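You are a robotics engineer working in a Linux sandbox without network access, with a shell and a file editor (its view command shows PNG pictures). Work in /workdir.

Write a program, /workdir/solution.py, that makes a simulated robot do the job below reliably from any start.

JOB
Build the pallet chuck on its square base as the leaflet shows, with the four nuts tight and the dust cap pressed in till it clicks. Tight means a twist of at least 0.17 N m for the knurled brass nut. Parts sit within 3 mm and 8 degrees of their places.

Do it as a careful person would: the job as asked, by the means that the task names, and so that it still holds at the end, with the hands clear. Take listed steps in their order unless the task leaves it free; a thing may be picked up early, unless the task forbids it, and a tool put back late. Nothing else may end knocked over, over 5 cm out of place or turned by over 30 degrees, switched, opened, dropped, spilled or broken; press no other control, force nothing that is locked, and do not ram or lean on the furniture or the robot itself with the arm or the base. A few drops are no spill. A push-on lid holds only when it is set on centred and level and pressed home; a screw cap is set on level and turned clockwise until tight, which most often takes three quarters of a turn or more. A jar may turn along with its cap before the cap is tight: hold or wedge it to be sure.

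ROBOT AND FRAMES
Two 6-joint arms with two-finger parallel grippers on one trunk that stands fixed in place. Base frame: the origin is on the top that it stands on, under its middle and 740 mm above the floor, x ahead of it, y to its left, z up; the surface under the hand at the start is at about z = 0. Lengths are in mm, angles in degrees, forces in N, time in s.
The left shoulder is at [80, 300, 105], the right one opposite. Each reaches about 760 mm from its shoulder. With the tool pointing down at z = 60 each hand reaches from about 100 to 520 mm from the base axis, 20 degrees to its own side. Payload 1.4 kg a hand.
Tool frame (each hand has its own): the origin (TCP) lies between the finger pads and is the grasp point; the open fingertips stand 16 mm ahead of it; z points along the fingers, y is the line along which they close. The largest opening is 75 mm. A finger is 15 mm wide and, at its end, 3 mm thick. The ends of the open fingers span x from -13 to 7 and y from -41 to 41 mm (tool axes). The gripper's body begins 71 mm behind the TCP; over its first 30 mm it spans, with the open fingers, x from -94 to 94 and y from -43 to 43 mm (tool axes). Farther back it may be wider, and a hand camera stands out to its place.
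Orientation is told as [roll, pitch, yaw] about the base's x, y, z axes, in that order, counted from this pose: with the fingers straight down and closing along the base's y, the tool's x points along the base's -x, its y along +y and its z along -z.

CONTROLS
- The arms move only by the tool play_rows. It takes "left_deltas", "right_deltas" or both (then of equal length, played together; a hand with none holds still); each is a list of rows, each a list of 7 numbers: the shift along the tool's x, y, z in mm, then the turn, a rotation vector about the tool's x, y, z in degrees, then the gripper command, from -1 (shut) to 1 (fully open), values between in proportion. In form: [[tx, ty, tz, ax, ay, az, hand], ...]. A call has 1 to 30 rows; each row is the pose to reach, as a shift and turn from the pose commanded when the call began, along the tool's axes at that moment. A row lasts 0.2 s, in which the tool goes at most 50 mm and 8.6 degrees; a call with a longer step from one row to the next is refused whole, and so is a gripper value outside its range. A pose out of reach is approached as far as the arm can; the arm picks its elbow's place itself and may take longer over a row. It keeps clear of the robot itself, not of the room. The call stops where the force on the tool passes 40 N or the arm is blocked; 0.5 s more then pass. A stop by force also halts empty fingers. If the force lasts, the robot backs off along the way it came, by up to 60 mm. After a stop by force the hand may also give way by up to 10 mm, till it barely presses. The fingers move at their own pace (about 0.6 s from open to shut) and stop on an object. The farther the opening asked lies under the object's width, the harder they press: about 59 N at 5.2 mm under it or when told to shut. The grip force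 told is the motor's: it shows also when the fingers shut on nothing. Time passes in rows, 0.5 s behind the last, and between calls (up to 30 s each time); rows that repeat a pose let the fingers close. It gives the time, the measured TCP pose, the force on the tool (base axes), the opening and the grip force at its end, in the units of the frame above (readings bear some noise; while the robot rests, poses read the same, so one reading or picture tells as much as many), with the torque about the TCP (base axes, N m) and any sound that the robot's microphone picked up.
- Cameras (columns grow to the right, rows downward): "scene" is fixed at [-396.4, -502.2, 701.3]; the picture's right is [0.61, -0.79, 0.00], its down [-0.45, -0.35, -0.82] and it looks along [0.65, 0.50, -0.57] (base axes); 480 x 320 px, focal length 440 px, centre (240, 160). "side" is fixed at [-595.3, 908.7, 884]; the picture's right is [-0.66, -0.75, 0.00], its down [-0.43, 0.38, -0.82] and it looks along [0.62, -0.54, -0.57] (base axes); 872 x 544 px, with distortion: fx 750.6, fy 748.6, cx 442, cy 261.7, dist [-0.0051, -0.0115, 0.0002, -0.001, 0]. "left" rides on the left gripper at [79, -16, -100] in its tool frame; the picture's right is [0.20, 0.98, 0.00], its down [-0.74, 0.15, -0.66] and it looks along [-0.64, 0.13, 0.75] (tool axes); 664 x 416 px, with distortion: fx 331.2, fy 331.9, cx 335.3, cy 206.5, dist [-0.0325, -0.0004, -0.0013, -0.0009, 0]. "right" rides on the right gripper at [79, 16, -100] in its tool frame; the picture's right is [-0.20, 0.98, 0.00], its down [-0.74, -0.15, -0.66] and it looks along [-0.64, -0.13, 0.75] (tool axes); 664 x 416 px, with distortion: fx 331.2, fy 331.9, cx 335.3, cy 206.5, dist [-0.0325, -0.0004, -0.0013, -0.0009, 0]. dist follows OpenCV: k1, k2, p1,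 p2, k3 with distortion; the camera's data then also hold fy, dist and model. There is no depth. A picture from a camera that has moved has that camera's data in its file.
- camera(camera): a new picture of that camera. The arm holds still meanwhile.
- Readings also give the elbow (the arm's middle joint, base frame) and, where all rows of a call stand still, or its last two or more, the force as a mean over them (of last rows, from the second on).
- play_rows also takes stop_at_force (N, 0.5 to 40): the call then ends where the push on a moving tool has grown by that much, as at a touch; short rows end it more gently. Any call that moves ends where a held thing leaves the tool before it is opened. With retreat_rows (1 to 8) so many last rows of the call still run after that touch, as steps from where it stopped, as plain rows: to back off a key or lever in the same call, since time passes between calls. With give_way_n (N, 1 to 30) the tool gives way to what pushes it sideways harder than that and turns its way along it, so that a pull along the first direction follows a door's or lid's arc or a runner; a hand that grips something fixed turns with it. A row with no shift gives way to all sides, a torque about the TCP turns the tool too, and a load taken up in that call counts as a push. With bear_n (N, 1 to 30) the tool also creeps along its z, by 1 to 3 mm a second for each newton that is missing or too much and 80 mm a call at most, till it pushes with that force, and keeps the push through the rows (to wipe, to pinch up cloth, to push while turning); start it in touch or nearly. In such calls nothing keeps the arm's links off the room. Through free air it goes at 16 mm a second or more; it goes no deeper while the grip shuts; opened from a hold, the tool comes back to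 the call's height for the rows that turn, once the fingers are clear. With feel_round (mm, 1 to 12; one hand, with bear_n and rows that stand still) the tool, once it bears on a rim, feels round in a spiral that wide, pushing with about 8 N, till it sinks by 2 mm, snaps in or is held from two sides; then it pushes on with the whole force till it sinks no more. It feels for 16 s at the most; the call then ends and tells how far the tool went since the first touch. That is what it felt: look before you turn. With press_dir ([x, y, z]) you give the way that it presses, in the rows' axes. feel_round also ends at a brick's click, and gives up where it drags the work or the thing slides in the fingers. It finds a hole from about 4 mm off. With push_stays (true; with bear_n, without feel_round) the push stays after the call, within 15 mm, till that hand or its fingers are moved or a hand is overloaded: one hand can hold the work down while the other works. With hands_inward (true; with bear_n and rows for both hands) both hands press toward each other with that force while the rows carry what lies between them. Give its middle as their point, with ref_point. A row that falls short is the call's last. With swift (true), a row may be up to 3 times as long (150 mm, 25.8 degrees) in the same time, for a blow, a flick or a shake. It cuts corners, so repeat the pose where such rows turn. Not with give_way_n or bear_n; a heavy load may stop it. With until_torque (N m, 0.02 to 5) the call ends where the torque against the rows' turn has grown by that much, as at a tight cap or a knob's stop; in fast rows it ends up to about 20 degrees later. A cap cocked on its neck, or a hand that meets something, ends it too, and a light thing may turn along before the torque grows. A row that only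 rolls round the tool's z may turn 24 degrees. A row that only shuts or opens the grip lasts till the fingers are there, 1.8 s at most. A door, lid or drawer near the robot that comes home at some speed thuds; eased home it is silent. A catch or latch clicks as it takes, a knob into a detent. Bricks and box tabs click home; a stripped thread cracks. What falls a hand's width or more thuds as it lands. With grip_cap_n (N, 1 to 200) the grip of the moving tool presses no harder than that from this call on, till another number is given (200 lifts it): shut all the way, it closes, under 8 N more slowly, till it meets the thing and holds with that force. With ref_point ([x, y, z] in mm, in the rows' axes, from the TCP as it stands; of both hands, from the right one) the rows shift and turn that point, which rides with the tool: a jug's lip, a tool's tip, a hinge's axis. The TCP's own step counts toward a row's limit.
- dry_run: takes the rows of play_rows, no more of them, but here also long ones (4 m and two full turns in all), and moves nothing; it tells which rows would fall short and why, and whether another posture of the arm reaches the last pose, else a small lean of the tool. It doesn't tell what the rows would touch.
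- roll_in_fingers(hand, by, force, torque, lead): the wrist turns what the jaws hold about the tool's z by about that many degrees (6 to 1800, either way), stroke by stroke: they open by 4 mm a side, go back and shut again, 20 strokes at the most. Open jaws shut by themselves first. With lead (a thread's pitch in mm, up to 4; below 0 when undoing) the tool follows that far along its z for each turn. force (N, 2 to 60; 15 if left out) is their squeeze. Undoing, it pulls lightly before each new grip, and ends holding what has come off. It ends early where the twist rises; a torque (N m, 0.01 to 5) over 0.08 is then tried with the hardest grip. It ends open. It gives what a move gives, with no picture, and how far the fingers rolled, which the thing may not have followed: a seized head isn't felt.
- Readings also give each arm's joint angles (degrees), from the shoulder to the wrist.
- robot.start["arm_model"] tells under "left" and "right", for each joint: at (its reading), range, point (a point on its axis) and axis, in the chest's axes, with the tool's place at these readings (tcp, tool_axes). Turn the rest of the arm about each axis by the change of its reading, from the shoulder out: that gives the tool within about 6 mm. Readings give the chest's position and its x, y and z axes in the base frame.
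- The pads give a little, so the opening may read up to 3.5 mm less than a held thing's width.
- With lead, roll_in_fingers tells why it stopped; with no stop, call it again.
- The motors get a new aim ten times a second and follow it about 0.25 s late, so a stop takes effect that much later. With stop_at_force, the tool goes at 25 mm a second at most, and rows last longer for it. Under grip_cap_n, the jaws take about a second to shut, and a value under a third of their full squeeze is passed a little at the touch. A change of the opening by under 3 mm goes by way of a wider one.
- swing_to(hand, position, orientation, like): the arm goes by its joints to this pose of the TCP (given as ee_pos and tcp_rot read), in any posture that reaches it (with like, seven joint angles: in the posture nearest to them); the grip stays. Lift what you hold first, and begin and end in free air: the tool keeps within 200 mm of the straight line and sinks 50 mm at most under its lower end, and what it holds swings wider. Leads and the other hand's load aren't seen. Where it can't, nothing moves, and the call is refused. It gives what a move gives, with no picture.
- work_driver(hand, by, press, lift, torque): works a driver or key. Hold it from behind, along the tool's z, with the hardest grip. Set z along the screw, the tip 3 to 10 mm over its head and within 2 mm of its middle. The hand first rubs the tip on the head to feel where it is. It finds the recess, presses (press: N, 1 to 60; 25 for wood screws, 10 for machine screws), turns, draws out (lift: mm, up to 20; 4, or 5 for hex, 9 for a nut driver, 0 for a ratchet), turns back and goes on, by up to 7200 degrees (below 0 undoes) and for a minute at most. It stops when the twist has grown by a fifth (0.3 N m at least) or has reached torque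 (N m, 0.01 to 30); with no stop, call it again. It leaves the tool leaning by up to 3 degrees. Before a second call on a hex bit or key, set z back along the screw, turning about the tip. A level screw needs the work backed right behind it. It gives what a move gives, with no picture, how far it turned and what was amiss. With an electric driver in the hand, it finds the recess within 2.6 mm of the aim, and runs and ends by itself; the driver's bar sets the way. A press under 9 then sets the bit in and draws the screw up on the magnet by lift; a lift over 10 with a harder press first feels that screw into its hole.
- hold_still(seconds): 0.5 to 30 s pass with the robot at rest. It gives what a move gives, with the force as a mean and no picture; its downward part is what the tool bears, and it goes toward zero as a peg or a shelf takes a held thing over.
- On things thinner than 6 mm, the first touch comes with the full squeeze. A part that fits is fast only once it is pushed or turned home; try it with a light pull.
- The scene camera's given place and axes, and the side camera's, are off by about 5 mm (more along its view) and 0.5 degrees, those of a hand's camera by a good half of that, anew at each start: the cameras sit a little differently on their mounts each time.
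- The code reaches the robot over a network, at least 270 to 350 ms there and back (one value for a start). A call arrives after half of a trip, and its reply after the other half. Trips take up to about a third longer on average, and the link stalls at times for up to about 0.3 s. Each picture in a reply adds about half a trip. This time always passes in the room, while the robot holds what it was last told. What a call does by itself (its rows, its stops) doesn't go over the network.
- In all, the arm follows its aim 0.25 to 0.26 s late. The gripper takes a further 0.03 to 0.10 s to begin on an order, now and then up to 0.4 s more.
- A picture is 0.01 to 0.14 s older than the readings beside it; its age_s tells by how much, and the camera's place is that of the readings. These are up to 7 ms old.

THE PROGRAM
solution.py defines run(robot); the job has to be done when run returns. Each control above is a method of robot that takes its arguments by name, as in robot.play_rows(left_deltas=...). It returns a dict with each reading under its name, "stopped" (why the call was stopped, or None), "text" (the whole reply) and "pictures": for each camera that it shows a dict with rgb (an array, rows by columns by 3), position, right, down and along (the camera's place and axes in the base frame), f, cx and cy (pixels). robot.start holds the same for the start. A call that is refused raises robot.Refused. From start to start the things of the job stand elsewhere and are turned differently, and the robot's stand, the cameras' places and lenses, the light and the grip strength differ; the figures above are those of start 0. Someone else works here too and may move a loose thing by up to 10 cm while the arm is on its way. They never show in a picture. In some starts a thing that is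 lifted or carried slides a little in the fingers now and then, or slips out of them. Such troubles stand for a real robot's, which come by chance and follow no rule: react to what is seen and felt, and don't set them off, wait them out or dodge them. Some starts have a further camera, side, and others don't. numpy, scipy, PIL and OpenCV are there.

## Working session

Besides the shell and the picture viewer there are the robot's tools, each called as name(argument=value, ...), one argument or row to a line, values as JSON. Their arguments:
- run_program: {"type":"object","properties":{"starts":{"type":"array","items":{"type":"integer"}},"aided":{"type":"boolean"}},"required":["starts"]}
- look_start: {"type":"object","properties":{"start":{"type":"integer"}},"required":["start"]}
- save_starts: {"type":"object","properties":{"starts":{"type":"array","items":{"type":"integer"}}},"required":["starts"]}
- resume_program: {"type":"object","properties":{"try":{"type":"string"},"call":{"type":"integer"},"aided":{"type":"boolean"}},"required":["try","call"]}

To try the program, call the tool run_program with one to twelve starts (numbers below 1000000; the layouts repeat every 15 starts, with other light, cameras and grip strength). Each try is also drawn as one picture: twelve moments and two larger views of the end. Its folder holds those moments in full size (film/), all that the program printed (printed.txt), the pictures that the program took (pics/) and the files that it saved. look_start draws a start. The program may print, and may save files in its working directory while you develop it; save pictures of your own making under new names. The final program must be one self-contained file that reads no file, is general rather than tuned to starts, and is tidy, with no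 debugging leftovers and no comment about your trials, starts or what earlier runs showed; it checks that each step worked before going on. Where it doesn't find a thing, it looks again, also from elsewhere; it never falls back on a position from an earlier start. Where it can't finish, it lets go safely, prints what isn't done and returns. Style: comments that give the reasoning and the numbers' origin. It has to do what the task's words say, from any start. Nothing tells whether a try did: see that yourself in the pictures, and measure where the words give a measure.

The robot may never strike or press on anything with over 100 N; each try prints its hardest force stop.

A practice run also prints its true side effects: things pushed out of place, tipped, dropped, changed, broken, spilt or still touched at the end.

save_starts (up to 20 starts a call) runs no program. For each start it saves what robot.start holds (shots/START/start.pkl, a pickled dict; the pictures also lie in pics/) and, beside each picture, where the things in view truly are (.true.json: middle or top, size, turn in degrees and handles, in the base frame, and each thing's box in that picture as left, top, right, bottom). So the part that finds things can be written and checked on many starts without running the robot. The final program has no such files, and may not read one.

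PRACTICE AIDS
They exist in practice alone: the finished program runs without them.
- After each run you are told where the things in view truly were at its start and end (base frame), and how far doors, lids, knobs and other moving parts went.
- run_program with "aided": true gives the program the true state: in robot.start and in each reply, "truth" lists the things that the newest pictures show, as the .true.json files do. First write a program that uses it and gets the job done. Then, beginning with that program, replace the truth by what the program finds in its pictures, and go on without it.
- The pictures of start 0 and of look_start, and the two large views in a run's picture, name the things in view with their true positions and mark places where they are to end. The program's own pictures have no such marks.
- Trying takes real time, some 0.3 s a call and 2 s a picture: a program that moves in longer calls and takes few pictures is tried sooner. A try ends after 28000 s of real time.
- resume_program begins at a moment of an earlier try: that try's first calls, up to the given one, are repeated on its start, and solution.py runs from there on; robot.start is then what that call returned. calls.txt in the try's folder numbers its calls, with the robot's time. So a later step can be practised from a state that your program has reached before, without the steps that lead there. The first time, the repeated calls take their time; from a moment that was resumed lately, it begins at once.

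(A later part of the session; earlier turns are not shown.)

View /workdir/tmp/m.png

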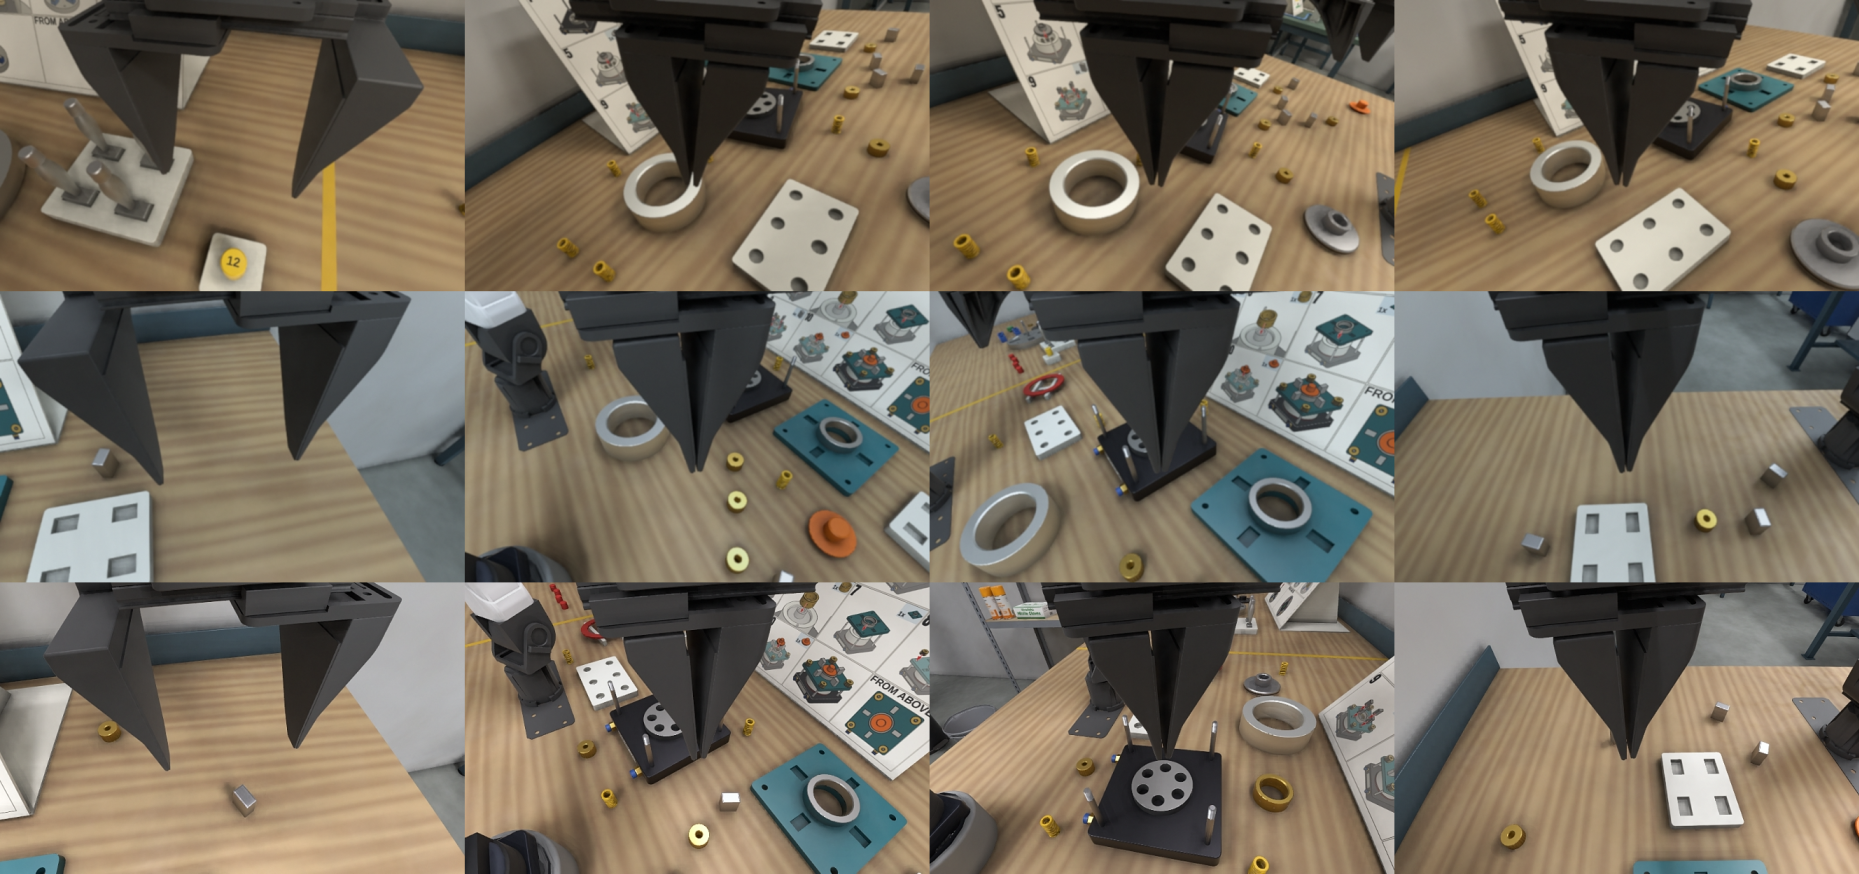

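```bash
cd /workdir && ls -la . src dev tmp runs | head -120 && wc -l src/*.py
```

```text
.:
total 52
drwxr-xr-x  9 agent agent  4096 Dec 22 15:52 .
drwxr-xr-x 22 root  root   4096 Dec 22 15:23 ..
drwxr-xr-x  2 agent agent  4096 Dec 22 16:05 dev
drwxr-xr-x  2 agent agent  4096 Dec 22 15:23 pics
drwxr-xr-x 21 agent agent  4096 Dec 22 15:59 runs
drwxr-xr-x 22 agent agent  4096 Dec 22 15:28 shots
-rw-r--r--  1 agent agent 10244 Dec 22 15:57 solution.py
drwxr-xr-x  2 agent agent  4096 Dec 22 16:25 src
drwxr-xr-x  3 agent agent  4096 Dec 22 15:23 start0
drwxr-xr-x  2 agent agent  4096 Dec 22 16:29 tmp

dev:
total 44
drwxr-xr-x 2 agent agent 4096 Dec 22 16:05 .
drwxr-xr-x 9 agent agent 4096 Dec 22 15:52 ..
-rw-r--r-- 1 agent agent 2646 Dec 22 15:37 e1.py
-rw-r--r-- 1 agent agent 4330 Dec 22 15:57 e2.py
-rw-r--r-- 1 agent agent  890 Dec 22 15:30 ex.py
-rw-r--r-- 1 agent agent 1568 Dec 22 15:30 kin.py
-rw-r--r-- 1 agent agent 1637 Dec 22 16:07 lib.py
-rw-r--r-- 1 agent agent  652 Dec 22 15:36 mont.py
-rw-r--r-- 1 agent agent 7384 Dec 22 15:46 vis.py

runs:
total 84
drwxr-xr-x 21 agent agent 4096 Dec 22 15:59 .
drwxr-xr-x  9 agent agent 4096 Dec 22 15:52 ..
drwxr-xr-x  3 agent agent 4096 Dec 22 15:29 002_start3
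drwxr-xr-x  4 agent agent 4096 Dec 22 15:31 003_start0
drwxr-xr-x  4 agent agent 4096 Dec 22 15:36 004_start0
drwxr-xr-x  4 agent agent 4096 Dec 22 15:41 005_start1
drwxr-xr-x  4 agent agent 4096 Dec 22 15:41 005_start14
drwxr-xr-x  4 agent agent 4096 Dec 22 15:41 005_start3
drwxr-xr-x  4 agent agent 4096 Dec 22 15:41 005_start4
drwxr-xr-x  4 agent agent 4096 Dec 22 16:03 006_start0
drwxr-xr-x  4 agent agent 4096 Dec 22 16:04 006_start10
drwxr-xr-x  4 agent agent 4096 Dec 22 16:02 006_start11
drwxr-xr-x  4 agent agent 4096 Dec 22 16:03 006_start12
drwxr-xr-x  4 agent agent 4096 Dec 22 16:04 006_start13
drwxr-xr-x  4 agent agent 4096 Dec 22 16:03 006_start14
drwxr-xr-x  4 agent agent 4096 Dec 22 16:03 006_start2
drwxr-xr-x  4 agent agent 4096 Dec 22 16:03 006_start5
drwxr-xr-x  4 agent agent 4096 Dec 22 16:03 006_start6
drwxr-xr-x  4 agent agent 4096 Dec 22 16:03 006_start7
drwxr-xr-x  4 agent agent 4096 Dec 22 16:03 006_start8
drwxr-xr-x  4 agent agent 4096 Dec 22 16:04 006_start9

src:
total 64
drwxr-xr-x 2 agent agent  4096 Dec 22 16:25 .
drwxr-xr-x 9 agent agent  4096 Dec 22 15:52 ..
-rw-r--r-- 1 agent agent  2689 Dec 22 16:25 a_geom.py
-rw-r--r-- 1 agent agent  6972 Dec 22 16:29 b_parts.py
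-rw-r--r-- 1 agent agent 12241 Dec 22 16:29 c_vision.py
-rw-r--r-- 1 agent agent 13494 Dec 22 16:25 d_arm.py
-rw-r--r-- 1 agent agent 14242 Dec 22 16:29 e_bench.py

tmp:
total 19796
drwxr-xr-x 2 agent agent    4096 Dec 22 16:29 .
drwxr-xr-x 9 agent agent    4096 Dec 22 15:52 ..
-rw-r--r-- 1 agent agent    1828 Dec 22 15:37 a.py
-rw-r--r-- 1 agent agent     695 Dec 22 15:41 b.py
-rw-r--r-- 1 agent agent  305563 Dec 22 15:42 basefits.pkl
-rw-r--r-- 1 agent agent  378298 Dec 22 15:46 basefits2.pkl
-rw-r--r-- 1 agent agent    1227 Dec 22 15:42 c.py
-rw-r--r-- 1 agent agent   46257 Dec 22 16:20 calib.pkl
-rw-r--r-- 1 agent agent    2598 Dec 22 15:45 d.py
-rw-r--r-- 1 agent agent 8165711 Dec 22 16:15 dets.pkl
-rw-r--r-- 1 agent agent     741 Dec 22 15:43 e.py
-rw-r--r-- 1 agent agent    2008 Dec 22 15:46 f.py
-rw-r--r-- 1 agent agent     453 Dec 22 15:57 fake.py
-rw-r--r-- 1 agent agent    1754 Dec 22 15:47 g.py
-rw-r--r-- 1 agent agent    3276 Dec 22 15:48 h.py
-rw-r--r-- 1 agent agent    1155 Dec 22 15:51 i.py
-rw-r--r-- 1 agent agent    2221 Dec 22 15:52 j.py
-rw-r--r-- 1 agent agent     940 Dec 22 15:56 k.py
-rw-r--r-- 1 agent agent     706 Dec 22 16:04 l.py
-rw-r--r-- 1 agent agent 2206413 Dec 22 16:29 m.png
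-rw-r--r-- 1 agent agent    1474 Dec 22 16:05 m1.py
-rw-r--r-- 1 agent agent 3540351 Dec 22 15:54 m2.png
-rw-r--r-- 1 agent agent    1498 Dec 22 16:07 m2.py
-rw-r--r-- 1 agent agent 2505339 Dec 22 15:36 m3.png
-rw-r--r-- 1 agent agent    4698 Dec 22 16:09 m3.py
-rw-r--r-- 1 agent agent     842 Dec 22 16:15 m4.py
-rw-r--r-- 1 agent agent    1775 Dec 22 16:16 m5.py
-rw-r--r-- 1 agent agent    1427 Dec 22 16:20 m6.py
-rw-r--r-- 1 agent agent     745 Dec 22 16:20 m7.py
-rw-r--r-- 1 agent agent     844 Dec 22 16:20 m8.py
-rw-r--r-- 1 agent agent    2506 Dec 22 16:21 m9.py
-rw-r--r-- 1 agent agent  552677 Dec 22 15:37 masks.pkl
-rw-r--r-- 1 agent agent 1855080 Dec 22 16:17 models.pkl
-rw-r--r-- 1 agent agent    4117 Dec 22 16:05 mounts.pkl
-rw-r--r-- 1 agent agent     262 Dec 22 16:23 n1.py
-rw-r--r-- 1 agent agent    1520 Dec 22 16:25 n2.py
-rw-r--r-- 1 agent agent     492 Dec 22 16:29 n3.py
-rw-r--r-- 1 agent agent  191959 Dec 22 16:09 rough.pkl
-rw-r--r-- 1 agent agent  383195 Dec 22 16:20 seen.pkl
   97 src/a_geom.py
  135 src/b_parts.py
  227 src/c_vision.py
  275 src/d_arm.py
  274 src/e_bench.py
 1008 total
```

```bash
cd /workdir && cat src/a_geom.py src/b_parts.py
```

```text
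"""Builds the pallet chuck on its base in the leaflet's order: seal, six springs, barrel,
piston, ball cage, cover, four nuts, four key blocks, dust cap.

The arms' readings are off by centimetres and degrees, while the fits have under a
millimetre of play. So everything rests on the hand cameras: the edges of a solid model of
each part are fitted to the pictures. Those fits calibrate the arms, find the parts, tell
how a part lies in the fingers, steer it to its seat and check that it got there.

Lengths are in mm, angles in degrees, forces in N. A pose is a 4 x 4 matrix.
"""
import cmath
import math
from collections import namedtuple

import cv2
import numpy as np
from scipy.ndimage import distance_transform_edt, map_coordinates
from scipy.spatial.transform import Rotation

# ------------------------------------------------------------------------------ geometry

UP = np.array([0., 0., 1.])
DOWN = np.diag([-1., 1., -1., 1.])  # the tool at roll = pitch = yaw = 0
norm = np.linalg.norm


def shift(x=0., y=0., z=0.):
    pose = np.eye(4)
    pose[:3, 3] = x, y, z
    return pose


def turn(x=0., y=0., z=0.):
    """The turn by a rotation vector."""
    pose = np.eye(4)
    pose[:3, :3] = cv2.Rodrigues(np.radians([float(x), y, z]))[0]
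    return pose


def step(six):
    """The pose for three numbers of shift and three of rotation vector."""
    pose = turn(*six[3:6])
    pose[:3, 3] = six[:3]
    return pose


def inv(pose):
    back = np.eye(4)
    back[:3, :3] = pose[:3, :3].T
    back[:3, 3] = -back[:3, :3] @ pose[:3, 3]
    return back


def between(start, end):
    """The six numbers for which start @ step(six) is end."""
    pose = inv(start) @ end
    return np.r_[pose[:3, 3], Rotation.from_matrix(pose[:3, :3]).as_rotvec(degrees=True)]


def apply(pose, points):
    return np.asarray(points, float) @ pose[:3, :3].T + pose[:3, 3]


def about(point, rotation):
    """A rotation in the base's axes, made about a point."""
    return shift(*point) @ rotation @ shift(*-np.asarray(point))


def unit(vectors):
    return vectors / np.maximum(norm(vectors, axis=-1, keepdims=True), 1e-9)


def wrap(angle, period=360.):
    return (angle + period / 2) % period - period / 2


def bearing(vector):
    return math.degrees(math.atan2(vector[1], vector[0]))


def yaw_of(pose):
    return bearing(pose[:, 0])


def tilt_of(pose):
    return math.degrees(math.acos(np.clip(pose[2, 2], -1, 1)))


def upright(pose, z):
    """The same place and heading, standing level at the height z."""
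    return shift(*pose[:2, 3], z) @ turn(z=yaw_of(pose))


class Trouble(Exception):
    """A step did not go as planned; whoever catches this looks again and retries."""


# --------------------------------------------------------------------------------- parts

# An upright prism, solid or cut in from above: round with the radius a, or a box of half
# sizes a and b. A bevel sets the upper rim back into the material.
Prism = namedtuple('Prism', 'solid low high a b x y bevel', defaults=(0, 0, 0, 0))


class Shape:
    """A solid made of prisms, with points along its edges."""
    MARCH = np.r_[np.geomspace(.6, 8, 8), np.arange(10, 120, 3)]  # steps along a sight line

    def __init__(self, *prisms):
        self.prisms = prisms
        self.height = max(p.high for p in prisms)
        self.radius = max(math.hypot(p.a, p.b) for p in prisms)
        # Lower rims lie in shadow, so they weigh less.
        self.rims = np.vstack([self.rim(p, p.high, -p.bevel if p.solid else p.bevel, 1)
                               + self.rim(p, p.low, 0, .3) for p in prisms])

    @staticmethod
    def rim(p, z, wider, weight):
        """Rows of point, tangent and weight round a prism."""
        a, b = p.a + wider, p.b + wider
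        if p.b:
            rows = [(a * (i - j * u), b * (j + i * u), -j, i)
                    for i, j in ((1, 0), (0, 1), (-1, 0), (0, -1))
                    for u in np.linspace(-.85, .85, int(4 + (b if i else a) / 2))]
        else:
            rows = [(a * math.cos(t), a * math.sin(t), -math.sin(t), math.cos(t))
                    for t in np.linspace(0, 2 * math.pi, int(10 + 1.8 * a), endpoint=False)]
        return [(p.x + x, p.y + y, z, u, v, 0, weight) for x, y, u, v in rows]

    def edges(self, eye):
        """The rows of all rims and upright outlines that can be seen from a point."""
        rows = []
        for p in (p for p in self.prisms if p.solid):
            if p.b:  # the big plates' corners are rounded off and give no edge
                feet = [(i * p.a, j * p.b) for i in (1, -1) for j in (1, -1) if p.a < 30]
            else:
                far, way = cmath.polar(complex(eye[0] - p.x, eye[1] - p.y))
                half = math.acos(p.a / max(far, p.a))
                feet = [(p.a * math.cos(t), p.a * math.sin(t)) for t in (way + half, way - half)]
            heights = np.linspace(p.low, p.high, int(3 + (p.high - p.low) / 2.5))[1:-1]
            rows += [(p.x + x, p.y + y, z, 0, 0, 1, 1) for x, y in feet for z in heights]
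        rows = np.vstack([self.rims, *rows])
        return rows[~self.hides(rows[:, :3], eye)]

    def hides(self, points, eye):
        lines = points[:, None] + unit(eye - points)[:, None] * self.MARCH[:, None]
        x, y, z = np.ascontiguousarray(lines.transpose(2, 0, 1), np.float32)
        inside = np.zeros(x.shape, bool)
        for p in self.prisms:
            u, v = x - p.x, y - p.y
            hit = (abs(u) < p.a) & (abs(v) < p.b) if p.b else u * u + v * v < p.a ** 2
            hit &= z > p.low
            inside = inside | hit & (z < p.high) if p.solid else inside & ~hit
        return inside.any(1)

    def distance(self, points):
        """How far points lie outside the solid prisms."""
        x, y, z = np.moveaxis(points, -1, 0)
        return np.min([np.maximum(np.maximum(abs(x - p.x) - p.a, abs(y - p.y) - p.b) if p.b
                                  else np.hypot(x - p.x, y - p.y) - p.a,
                                  np.maximum(z - p.high, p.low - z))
                       for p in self.prisms if p.solid], 0)


class Stack(list):
    """Several (shape, pose) that act as one shape."""

    def edges(self, eye):
        rows = []
        for shape, pose in self:
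            own = shape.edges(apply(inv(pose), eye))
            rows.append(np.c_[apply(pose, own[:, :3]), own[:, 3:6] @ pose[:3, :3].T, own[:, 6]])
        rows = np.vstack(rows)
        return rows[~self.hides(rows[:, :3], eye)]

    def hides(self, points, eye):
        hidden = np.zeros(len(points), bool)
        for shape, pose in self:
            hidden |= shape.hides(apply(inv(pose), points), apply(inv(pose), eye))
        return hidden

    def distance(self, points):
        return np.min([shape.distance(apply(inv(pose), points)) for shape, pose in self], 0)


def tube(height, outer, inner, bevel=0.):
    return Shape(Prism(1, 0, height, outer, bevel=bevel), Prism(0, 0, height, inner, bevel=bevel))


# All sizes were measured in close views of the parts. A part's frame is under its middle.
POCKETS = [apply(turn(z=60 * i), (22, 0, 0))[:2] for i in range(6)]
STUDS = [(52, 52), (-52, -52), (52, -52), (-52, 52)]  # crosswise, as nuts are tightened
SLOTS = [(10.4, 6.4, 45, 0), (10.4, 6.4, -45, 0), (6.4, 10.4, 0, 45), (6.4, 10.4, 0, -45)]

# period: the turn after which a part looks the same (0 if it is round). rests: the height
# at which it is laid out. bands: level rings (height, inner and outer radius) with the
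# colour that shows there, or with '-' the colour that does not.
Kind = namedtuple('Kind', 'name count period rests shape bands')
BASE = Kind('base', 1, 180, 0,
            Shape(Prism(1, 2.4, 22, 65, 65, bevel=.3), Prism(1, 22, 32, 33.45),
                  *(Prism(0, 8, 32, 6.67, 0, *xy) for xy in POCKETS),
                  *(Prism(1, 22, 81.2, 3, 0, *xy, 1) for xy in STUDS)),
            ((32, 0, 30, 'grey'), (22, 42, 60, 'black'), (32, 0, 12, '-black'),
             (22, 105, 115, '-black')))
SEAL = Kind('seal', 1, 0, 12, tube(4, 48.9, 34.6), ((4, 37, 47, 'red'), (4, 15, 27, '-red')))
SPRING = Kind('spring', 6, 0, 0, tube(25, 6, 3.9),
              ((23, 0, 5, 'yellow'), (3, 0, 5, 'yellow'), (12, 10, 18, 'wood')))
BARREL = Kind('barrel', 1, 0, 0,
              Shape(Prism(1, 1.5, 34, 49, bevel=.25), Prism(0, 1.5, 32.5, 34.45)),
              ((34, 37, 47, 'grey'), (34, 52, 60, 'wood')))
PISTON = Kind('piston', 1, 0, 0,
              Shape(Prism(1, 1, 8.7, 33.5, bevel=.6), Prism(1, 9.3, 24.7, 14, bevel=.35),
                    Prism(0, 9.3, 24.5, 9, bevel=.4)),
              ((9, 18, 31, 'grey'), (9, 38, 46, 'wood')))
CAGE = Kind('ball cage', 1, 0, 0, tube(17.8, 20, 14.8, .25),
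            ((17, 15, 19, 'yellow'), (3, 15, 19, 'yellow'), (9, 26, 32, 'wood')))
COVER = Kind('cover', 1, 90, 0,
             Shape(Prism(1, 0, 10, 65, 65), Prism(1, 10, 24.8, 29, bevel=.3),
                   Prism(0, 0, 24.3, 21.2, bevel=.7),
                   *(Prism(0, 0, 10, 3.6, 0, *xy) for xy in STUDS),
                   *(Prism(0, 3, 10, *slot) for slot in SLOTS)),
             ((10, 42, 62, 'teal'), (25, 22, 28, '-teal'), (10, 80, 95, 'wood')))
NUT = Kind('nut', 4, 0, 0, tube(14, 11, 3.5, .4),
           ((10, 4, 10, 'yellow'), (2, 4, 10, 'yellow'), (7, 17, 23, 'wood')))
KEY = Kind('key block', 4, 180, 0, Shape(Prism(1, .5, 26.6, 9.9, 5.9, bevel=.5)),
           ((27, 0, 5, 'grey'), (27, 14, 22, 'wood')))
CAP = Kind('dust cap', 1, 0, 0,
           Shape(Prism(1, 8, 9.7, 24.7), Prism(1, 9.7, 24.7, 10.9, bevel=.5)),
           ((10, 0, 22, 'orange'), (10, 30, 36, 'wood')))
KINDS = (BASE, COVER, SEAL, BARREL, PISTON, CAP, CAGE, NUT, SPRING, KEY)  # large to small
```

```bash
cd /workdir && cat src/c_vision.py
```

```text
# -------------------------------------------------------------------------------- vision

# A finger's outline in the tool frame, with y counted from its pad.
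FINGER = np.array([(-49.6, 1.4, -38), (-5.4, -.9, 13), (7.8, -.9, 13), (7.8, 1.9, 13),
                   (8.3, 6.4, -14.1), (8.6, 23.1, -55)])
FINGER_ROOT = np.array([(8.6, 25, -58), (8.6, 0, -58), (-20, 22, -71), (-20, 0, -71),
                        (-66, 0, -60)])
PALM = np.array([(x, y, z) for x in (-80, -18) for y in (-68, 68) for z in (-58, -85)])

# score: how well the model's edges run along the picture's, from -1 to 1. shown: the share
# of them that is in view. weight: the inverse covariance of the pose.
Fit = namedtuple('Fit', 'pose score shown weight')


def fingers(points, opening):
    return [(points + [0, opening / 2, 0]) * [1, side, 1] for side in (1, -1)]


def ramp(values, zero, one):
    return np.clip((values - zero) / (one - zero), 0, 1)


def sample(image, pixels, outside=0.):
    pixels = pixels.astype(np.float32)
    return cv2.remap(image, pixels[..., 0], pixels[..., 1], cv2.INTER_LINEAR,
                     borderValue=(outside,) * 3)


def square(half, spacing):
    """A level grid of points round the origin."""
    ticks = np.arange(-round(half / spacing), round(half / spacing) + 1) * spacing
    return np.stack(np.meshgrid(ticks, ticks, [0.], indexing='ij'), -1)[:, :, 0]


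class View:
    """One picture of a hand camera. pose is the camera's, and may be corrected later."""

    def __init__(self, picture, pose, wood=None):
        self.pose, self.shot = pose, None
        self.focal = picture['f'], picture.get('fy', picture['f'])
        self.centre = picture['cx'] - .5, picture['cy'] - .5  # pixel middles are whole numbers
        self.distortion = [float(k) for k in picture.get('dist', np.zeros(5))]
        self.rgb = picture['rgb']
        rgb = self.rgb.astype(np.float32)
        self.open = np.zeros(rgb.shape[:2], np.float32)  # 1 where nothing is in the way
        self.open[3:-3, 3:-3] = 1
        # Blur acts on the light itself, so only there does an edge stay in its place.
        self.light = cv2.GaussianBlur((rgb / 255) ** 2.2, (0, 0), .6)
        # Each pixel's edge direction as a doubled angle, of length 1 for any clear edge.
        even = cv2.GaussianBlur(2 * np.sqrt(rgb), (0, 0), .6)
        gx, gy = cv2.Sobel(even, -1, 1, 0), cv2.Sobel(even, -1, 0, 1)
        xx, yy, xy = (gx * gx).sum(2), (gy * gy).sum(2), (gx * gy).sum(2)
        self.grain = np.dstack([yy - xx, -2 * xy]) / (xx + yy + 40)[..., None]
        red, green, blue = np.moveaxis(np.log(cv2.GaussianBlur(rgb, (0, 0), .8) + 8), 2, 0)
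        tints = np.dstack([red - green, green - blue, green])
        self.wood = self.find_wood(tints, wood)
        self.colours = self.classify(*np.moveaxis(tints - self.wood, 2, 0))

    @staticmethod
    def find_wood(tints, known):
        """The wooden top's tint: the commonest warm one. It tells the colour cast, which
        stays for a camera, and the exposure, which doesn't."""
        tints = tints[:300:5, ::5].reshape(-1, 3)  # the rows beyond look at the wall
        warmth = tints[:, 0] + tints[:, 1]
        wood = known.copy() if known is not None else np.median(
            tints[warmth >= .6 * np.percentile(warmth, 88)], 0)
        for _ in range(6):
            near = tints[norm(tints[:, :2] - wood[:2], axis=1) < .07]
            if len(near) > 50:
                free = slice(0 if known is None else 2, 3)
                wood[free] = np.median(near, 0)[free]
        return wood

    @staticmethod
    def classify(a, b, shade):
        """Soft colour masks from log(red / green), log(green / blue) and log(green),
        each counted from the wood's."""
        grey = ramp(a + b, -.1, -.22) * ramp(a, -.45, -.33)
        return {'grey': grey, 'black': grey * ramp(shade, 0, -.9),
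                'wood': ramp(abs(a + b - .03), .19, .13) * ramp(abs(a - b), .2, .12),
                'yellow': ramp(b - a, .08, .22) * ramp(b, .05, .2),
                'orange': ramp(a, .12, .25) * ramp(b, -.05, .1) * ramp(b - a, .45, .25),
                'red': ramp(a - b, .25, .45), 'teal': ramp(a, -.28, -.42)}

    def project(self, points):
        x, y, z = np.moveaxis(apply(inv(self.pose), points).astype(np.float32), -1, 0)
        x, y = x / np.maximum(z, .01), y / np.maximum(z, .01)
        k1, k2, p1, p2 = self.distortion[:4]
        r = x * x + y * y
        near = r < 3  # the lens's formula holds only about as far as the picture reaches
        gain = 1 + near * (k1 * r + k2 * r * r + 2 * (p1 * y + p2 * x))
        return np.stack([(x * gain + near * r * p2) * self.focal[0] + self.centre[0],
                         (y * gain + near * r * p1) * self.focal[1] + self.centre[1]], -1)

    def block_hand(self, opening):
        """Leaves out what the gripper covers; for a pose that is in the tool frame."""
        for body in (*fingers(np.vstack([FINGER, FINGER_ROOT]), opening), PALM):
            hull = cv2.convexHull(self.project(body).round().astype(np.int32))
            cv2.fillConvexPoly(self.open, hull, 0)
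            cv2.polylines(self.open, [hull], True, 0, 7)

    def edges(self, shape, pose, others=()):
        """The shape's edge rows that show in the picture, and their share of all.
        others are the (shape, pose) of what may hide them."""
        eye = self.pose[:3, 3]
        rows = shape.edges(apply(inv(pose), eye))
        points = apply(pose, rows[:, :3])
        shown = sample(self.open, self.project(points[None]))[0] > .9
        shown &= ~Stack(others).hides(points, eye)
        return rows[shown], np.average(shown, weights=rows[:, 6])

    def trace(self, rows, pose):
        """The pixels of edge rows and the edges' directions there."""
        pixels = self.project(apply(pose, rows[:, :3]))
        return pixels, unit(self.project(apply(pose, rows[:, :3] + .3 * rows[:, 3:6])) - pixels)

    def agreement(self, rows, pose, shifts, grain):
        """The score of edge rows for each of some shifts of their pose."""
        u, v = self.trace(rows, pose)[1].T
        wanted = np.c_[u * u - v * v, 2 * u * v] * rows[:, 6:] / rows[:, 6].sum()
        found = sample(grain, self.project(apply(pose, rows[:, :3]) + shifts[:, None]))
        return np.tensordot(found, wanted)

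    def snap(self, rows, pose, reach):
        """Looks across each edge, up to reach pixels, for the picture's own edge."""
        pixels, along = self.trace(rows, pose)
        across = along[:, ::-1] * [1, -1]
        ticks = np.arange(-reach - 1, reach + 1.1, .5)
        lines = pixels[:, None] + across[:, None] * ticks[:, None]
        light = sum(sample(self.light, lines + along[:, None] * k) for k in (-1, 0, 1)) / 3
        light /= (light.mean(1, keepdims=True) + .01) ** .75
        slope = norm(light[:, 2:] - light[:, :-2], axis=2)
        before, here, after = slope[:, :-2], slope[:, 1:-1], slope[:, 2:]
        peaks = (here > before) * (here >= after) * here
        best = np.argmax(peaks * np.exp(-.5 * (ticks[2:-2] / reach) ** 2), 1)
        before, here, after, peak = (values[np.arange(len(best)), best]
                                     for values in (before, here, after, peaks))
        offset = ticks[best + 2] + .25 * (after - before) / np.maximum(
            2 * here - before - after, 1e-6) * (peak > 0)
        return pixels + across * offset[:, None], across, ramp(peak, .04, .12) * rows[:, 6]

    def align(self, rows, pose, prior, spread, reaches):
        """Moves a pose till its edge rows lie on the picture's; a robust Gauss-Newton fit.
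        spread: the standard deviations of the pose about prior, in its own axes."""
        stiffness = np.diag(np.power(spread, -2.))
        for reach in reaches:
            found, across, trust = self.snap(rows, pose, reach)
            tried = np.array([apply(pose @ step(six), rows[:, :3]) for six in .05 * np.eye(7, 6)])
            *moved, miss = ((self.project(tried) - found) * across).sum(2)
            slopes = (moved - miss).T / .05
            away, change = between(prior, pose), np.zeros(6)
            for power in (1, 1, 2, 2, 2):
                share = trust / (1 + ((miss + slopes @ change) / (.4 + reach / 4)) ** 2) ** power
                weight = slopes.T * share @ slopes
                change = -np.linalg.solve(weight + stiffness,
                                          slopes.T @ (share * miss) + stiffness @ away)
            pose = pose @ step(change)
        return pose, weight

    def fit(self, shape, prior, spread, others=(), start=None, reaches=(4, 3, 2, 2)):
        pose = prior if start is None else start
        rows, shown = self.edges(shape, pose, others)
        if len(rows) < 8:
            return Fit(pose, 0., 0., np.zeros((6, 6)))
        pose, weight = self.align(rows, pose, prior, spread, reaches)
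        return Fit(pose, self.agreement(rows, pose, np.zeros((1, 3)), self.grain)[0],
                   shown, weight)

    def search(self, shape, poses, shifts, spread, others=(), tries=1, reaches=(3, 2, 2)):
        """Tries each pose at each shift, and fits the shape from the best few."""
        grain, starts = cv2.GaussianBlur(self.grain, (0, 0), 1.2), []
        shifts = shifts.reshape(-1, 3)
        for pose in poses:
            rows = self.edges(shape, pose, others)[0]
            if len(rows) >= 8:
                scores = self.agreement(rows, pose, shifts, grain)
                starts.append((scores.max(), shift(*shifts[scores.argmax()]) @ pose))
        starts.sort(key=lambda start: -start[0])
        return max((self.fit(shape, start, spread, others, reaches=reaches)
                    for _, start in starts[:tries]), key=lambda fit: fit.score,
                   default=Fit(poses[0], 0., 0., np.zeros((6, 6))))

    def likeness(self, kind, points, spacing):
        """How well the colours suit a part at each point of a grid, from 0 to 1."""
        likeness = 1
        for z, inner, outer, colour in kind.bands:
            pixels = self.project(points + [0, 0, z])
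            seen = sample(self.open, pixels)
            match = sample(self.colours[colour.lstrip('-')], pixels)
            radii = norm(square(outer, spacing), axis=2)
            band = np.float32((radii >= inner) & (radii <= outer))
            share, seen = (cv2.filter2D(image, -1, band / band.sum())
                           for image in (seen * abs(colour.startswith('-') - match), seen))
            likeness = likeness * share / np.maximum(seen, .5)
        return likeness

    def spots(self, kind, middle, half):
        """The places in a level square whose colours suit a part best."""
        spacing = 2 if kind.shape.radius < 25 else 3
        points = square(half + 1.5 * kind.shape.radius + 10, spacing) + middle
        likeness = self.likeness(kind, points, spacing)
        size = 1 + 2 * int(max(10, kind.shape.radius / 2) / spacing)
        peaks = (likeness >= cv2.dilate(likeness, np.ones((size, size)))) & (likeness > .2)
        peaks &= abs(points - middle).max(2) <= half
        order = np.argsort(-likeness[peaks])[:kind.count + 3]
        return list(zip(points[peaks][order], likeness[peaks][order]))

    def locate(self, kind, spot, others=()):
        """The best fit of a part that stands near a spot, at any heading."""
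        far = norm(spot - self.pose[:3, 3])
        headings = range(0, kind.period or 1, 15 if kind is KEY else 6)
        return self.search(kind.shape, [shift(*spot) @ turn(z=yaw) for yaw in headings],
                           square(5 + kind.shape.radius / 8, min(1.25, far / 250)),
                           (5, 5, .7 + far / 200, .4, .4, 8), others, tries=2)

    def detect(self, kind):
        """Every (merit, fit) of what looks like a part of this kind on the top."""
        found = []
        middle = np.r_[self.pose[:2, 3] + 170 * unit(self.pose[:2, 2]), kind.rests]
        for spot, likeness in self.spots(kind, middle, 350):
            if norm(spot - self.pose[:3, 3]) < 560:  # a spring is 7 pixels wide there
                fit = self.locate(kind, spot)
                if fit.score > .4 and fit.shown > .4:
                    found.append((fit.score * min(1, likeness + .3), fit))
        return found
```

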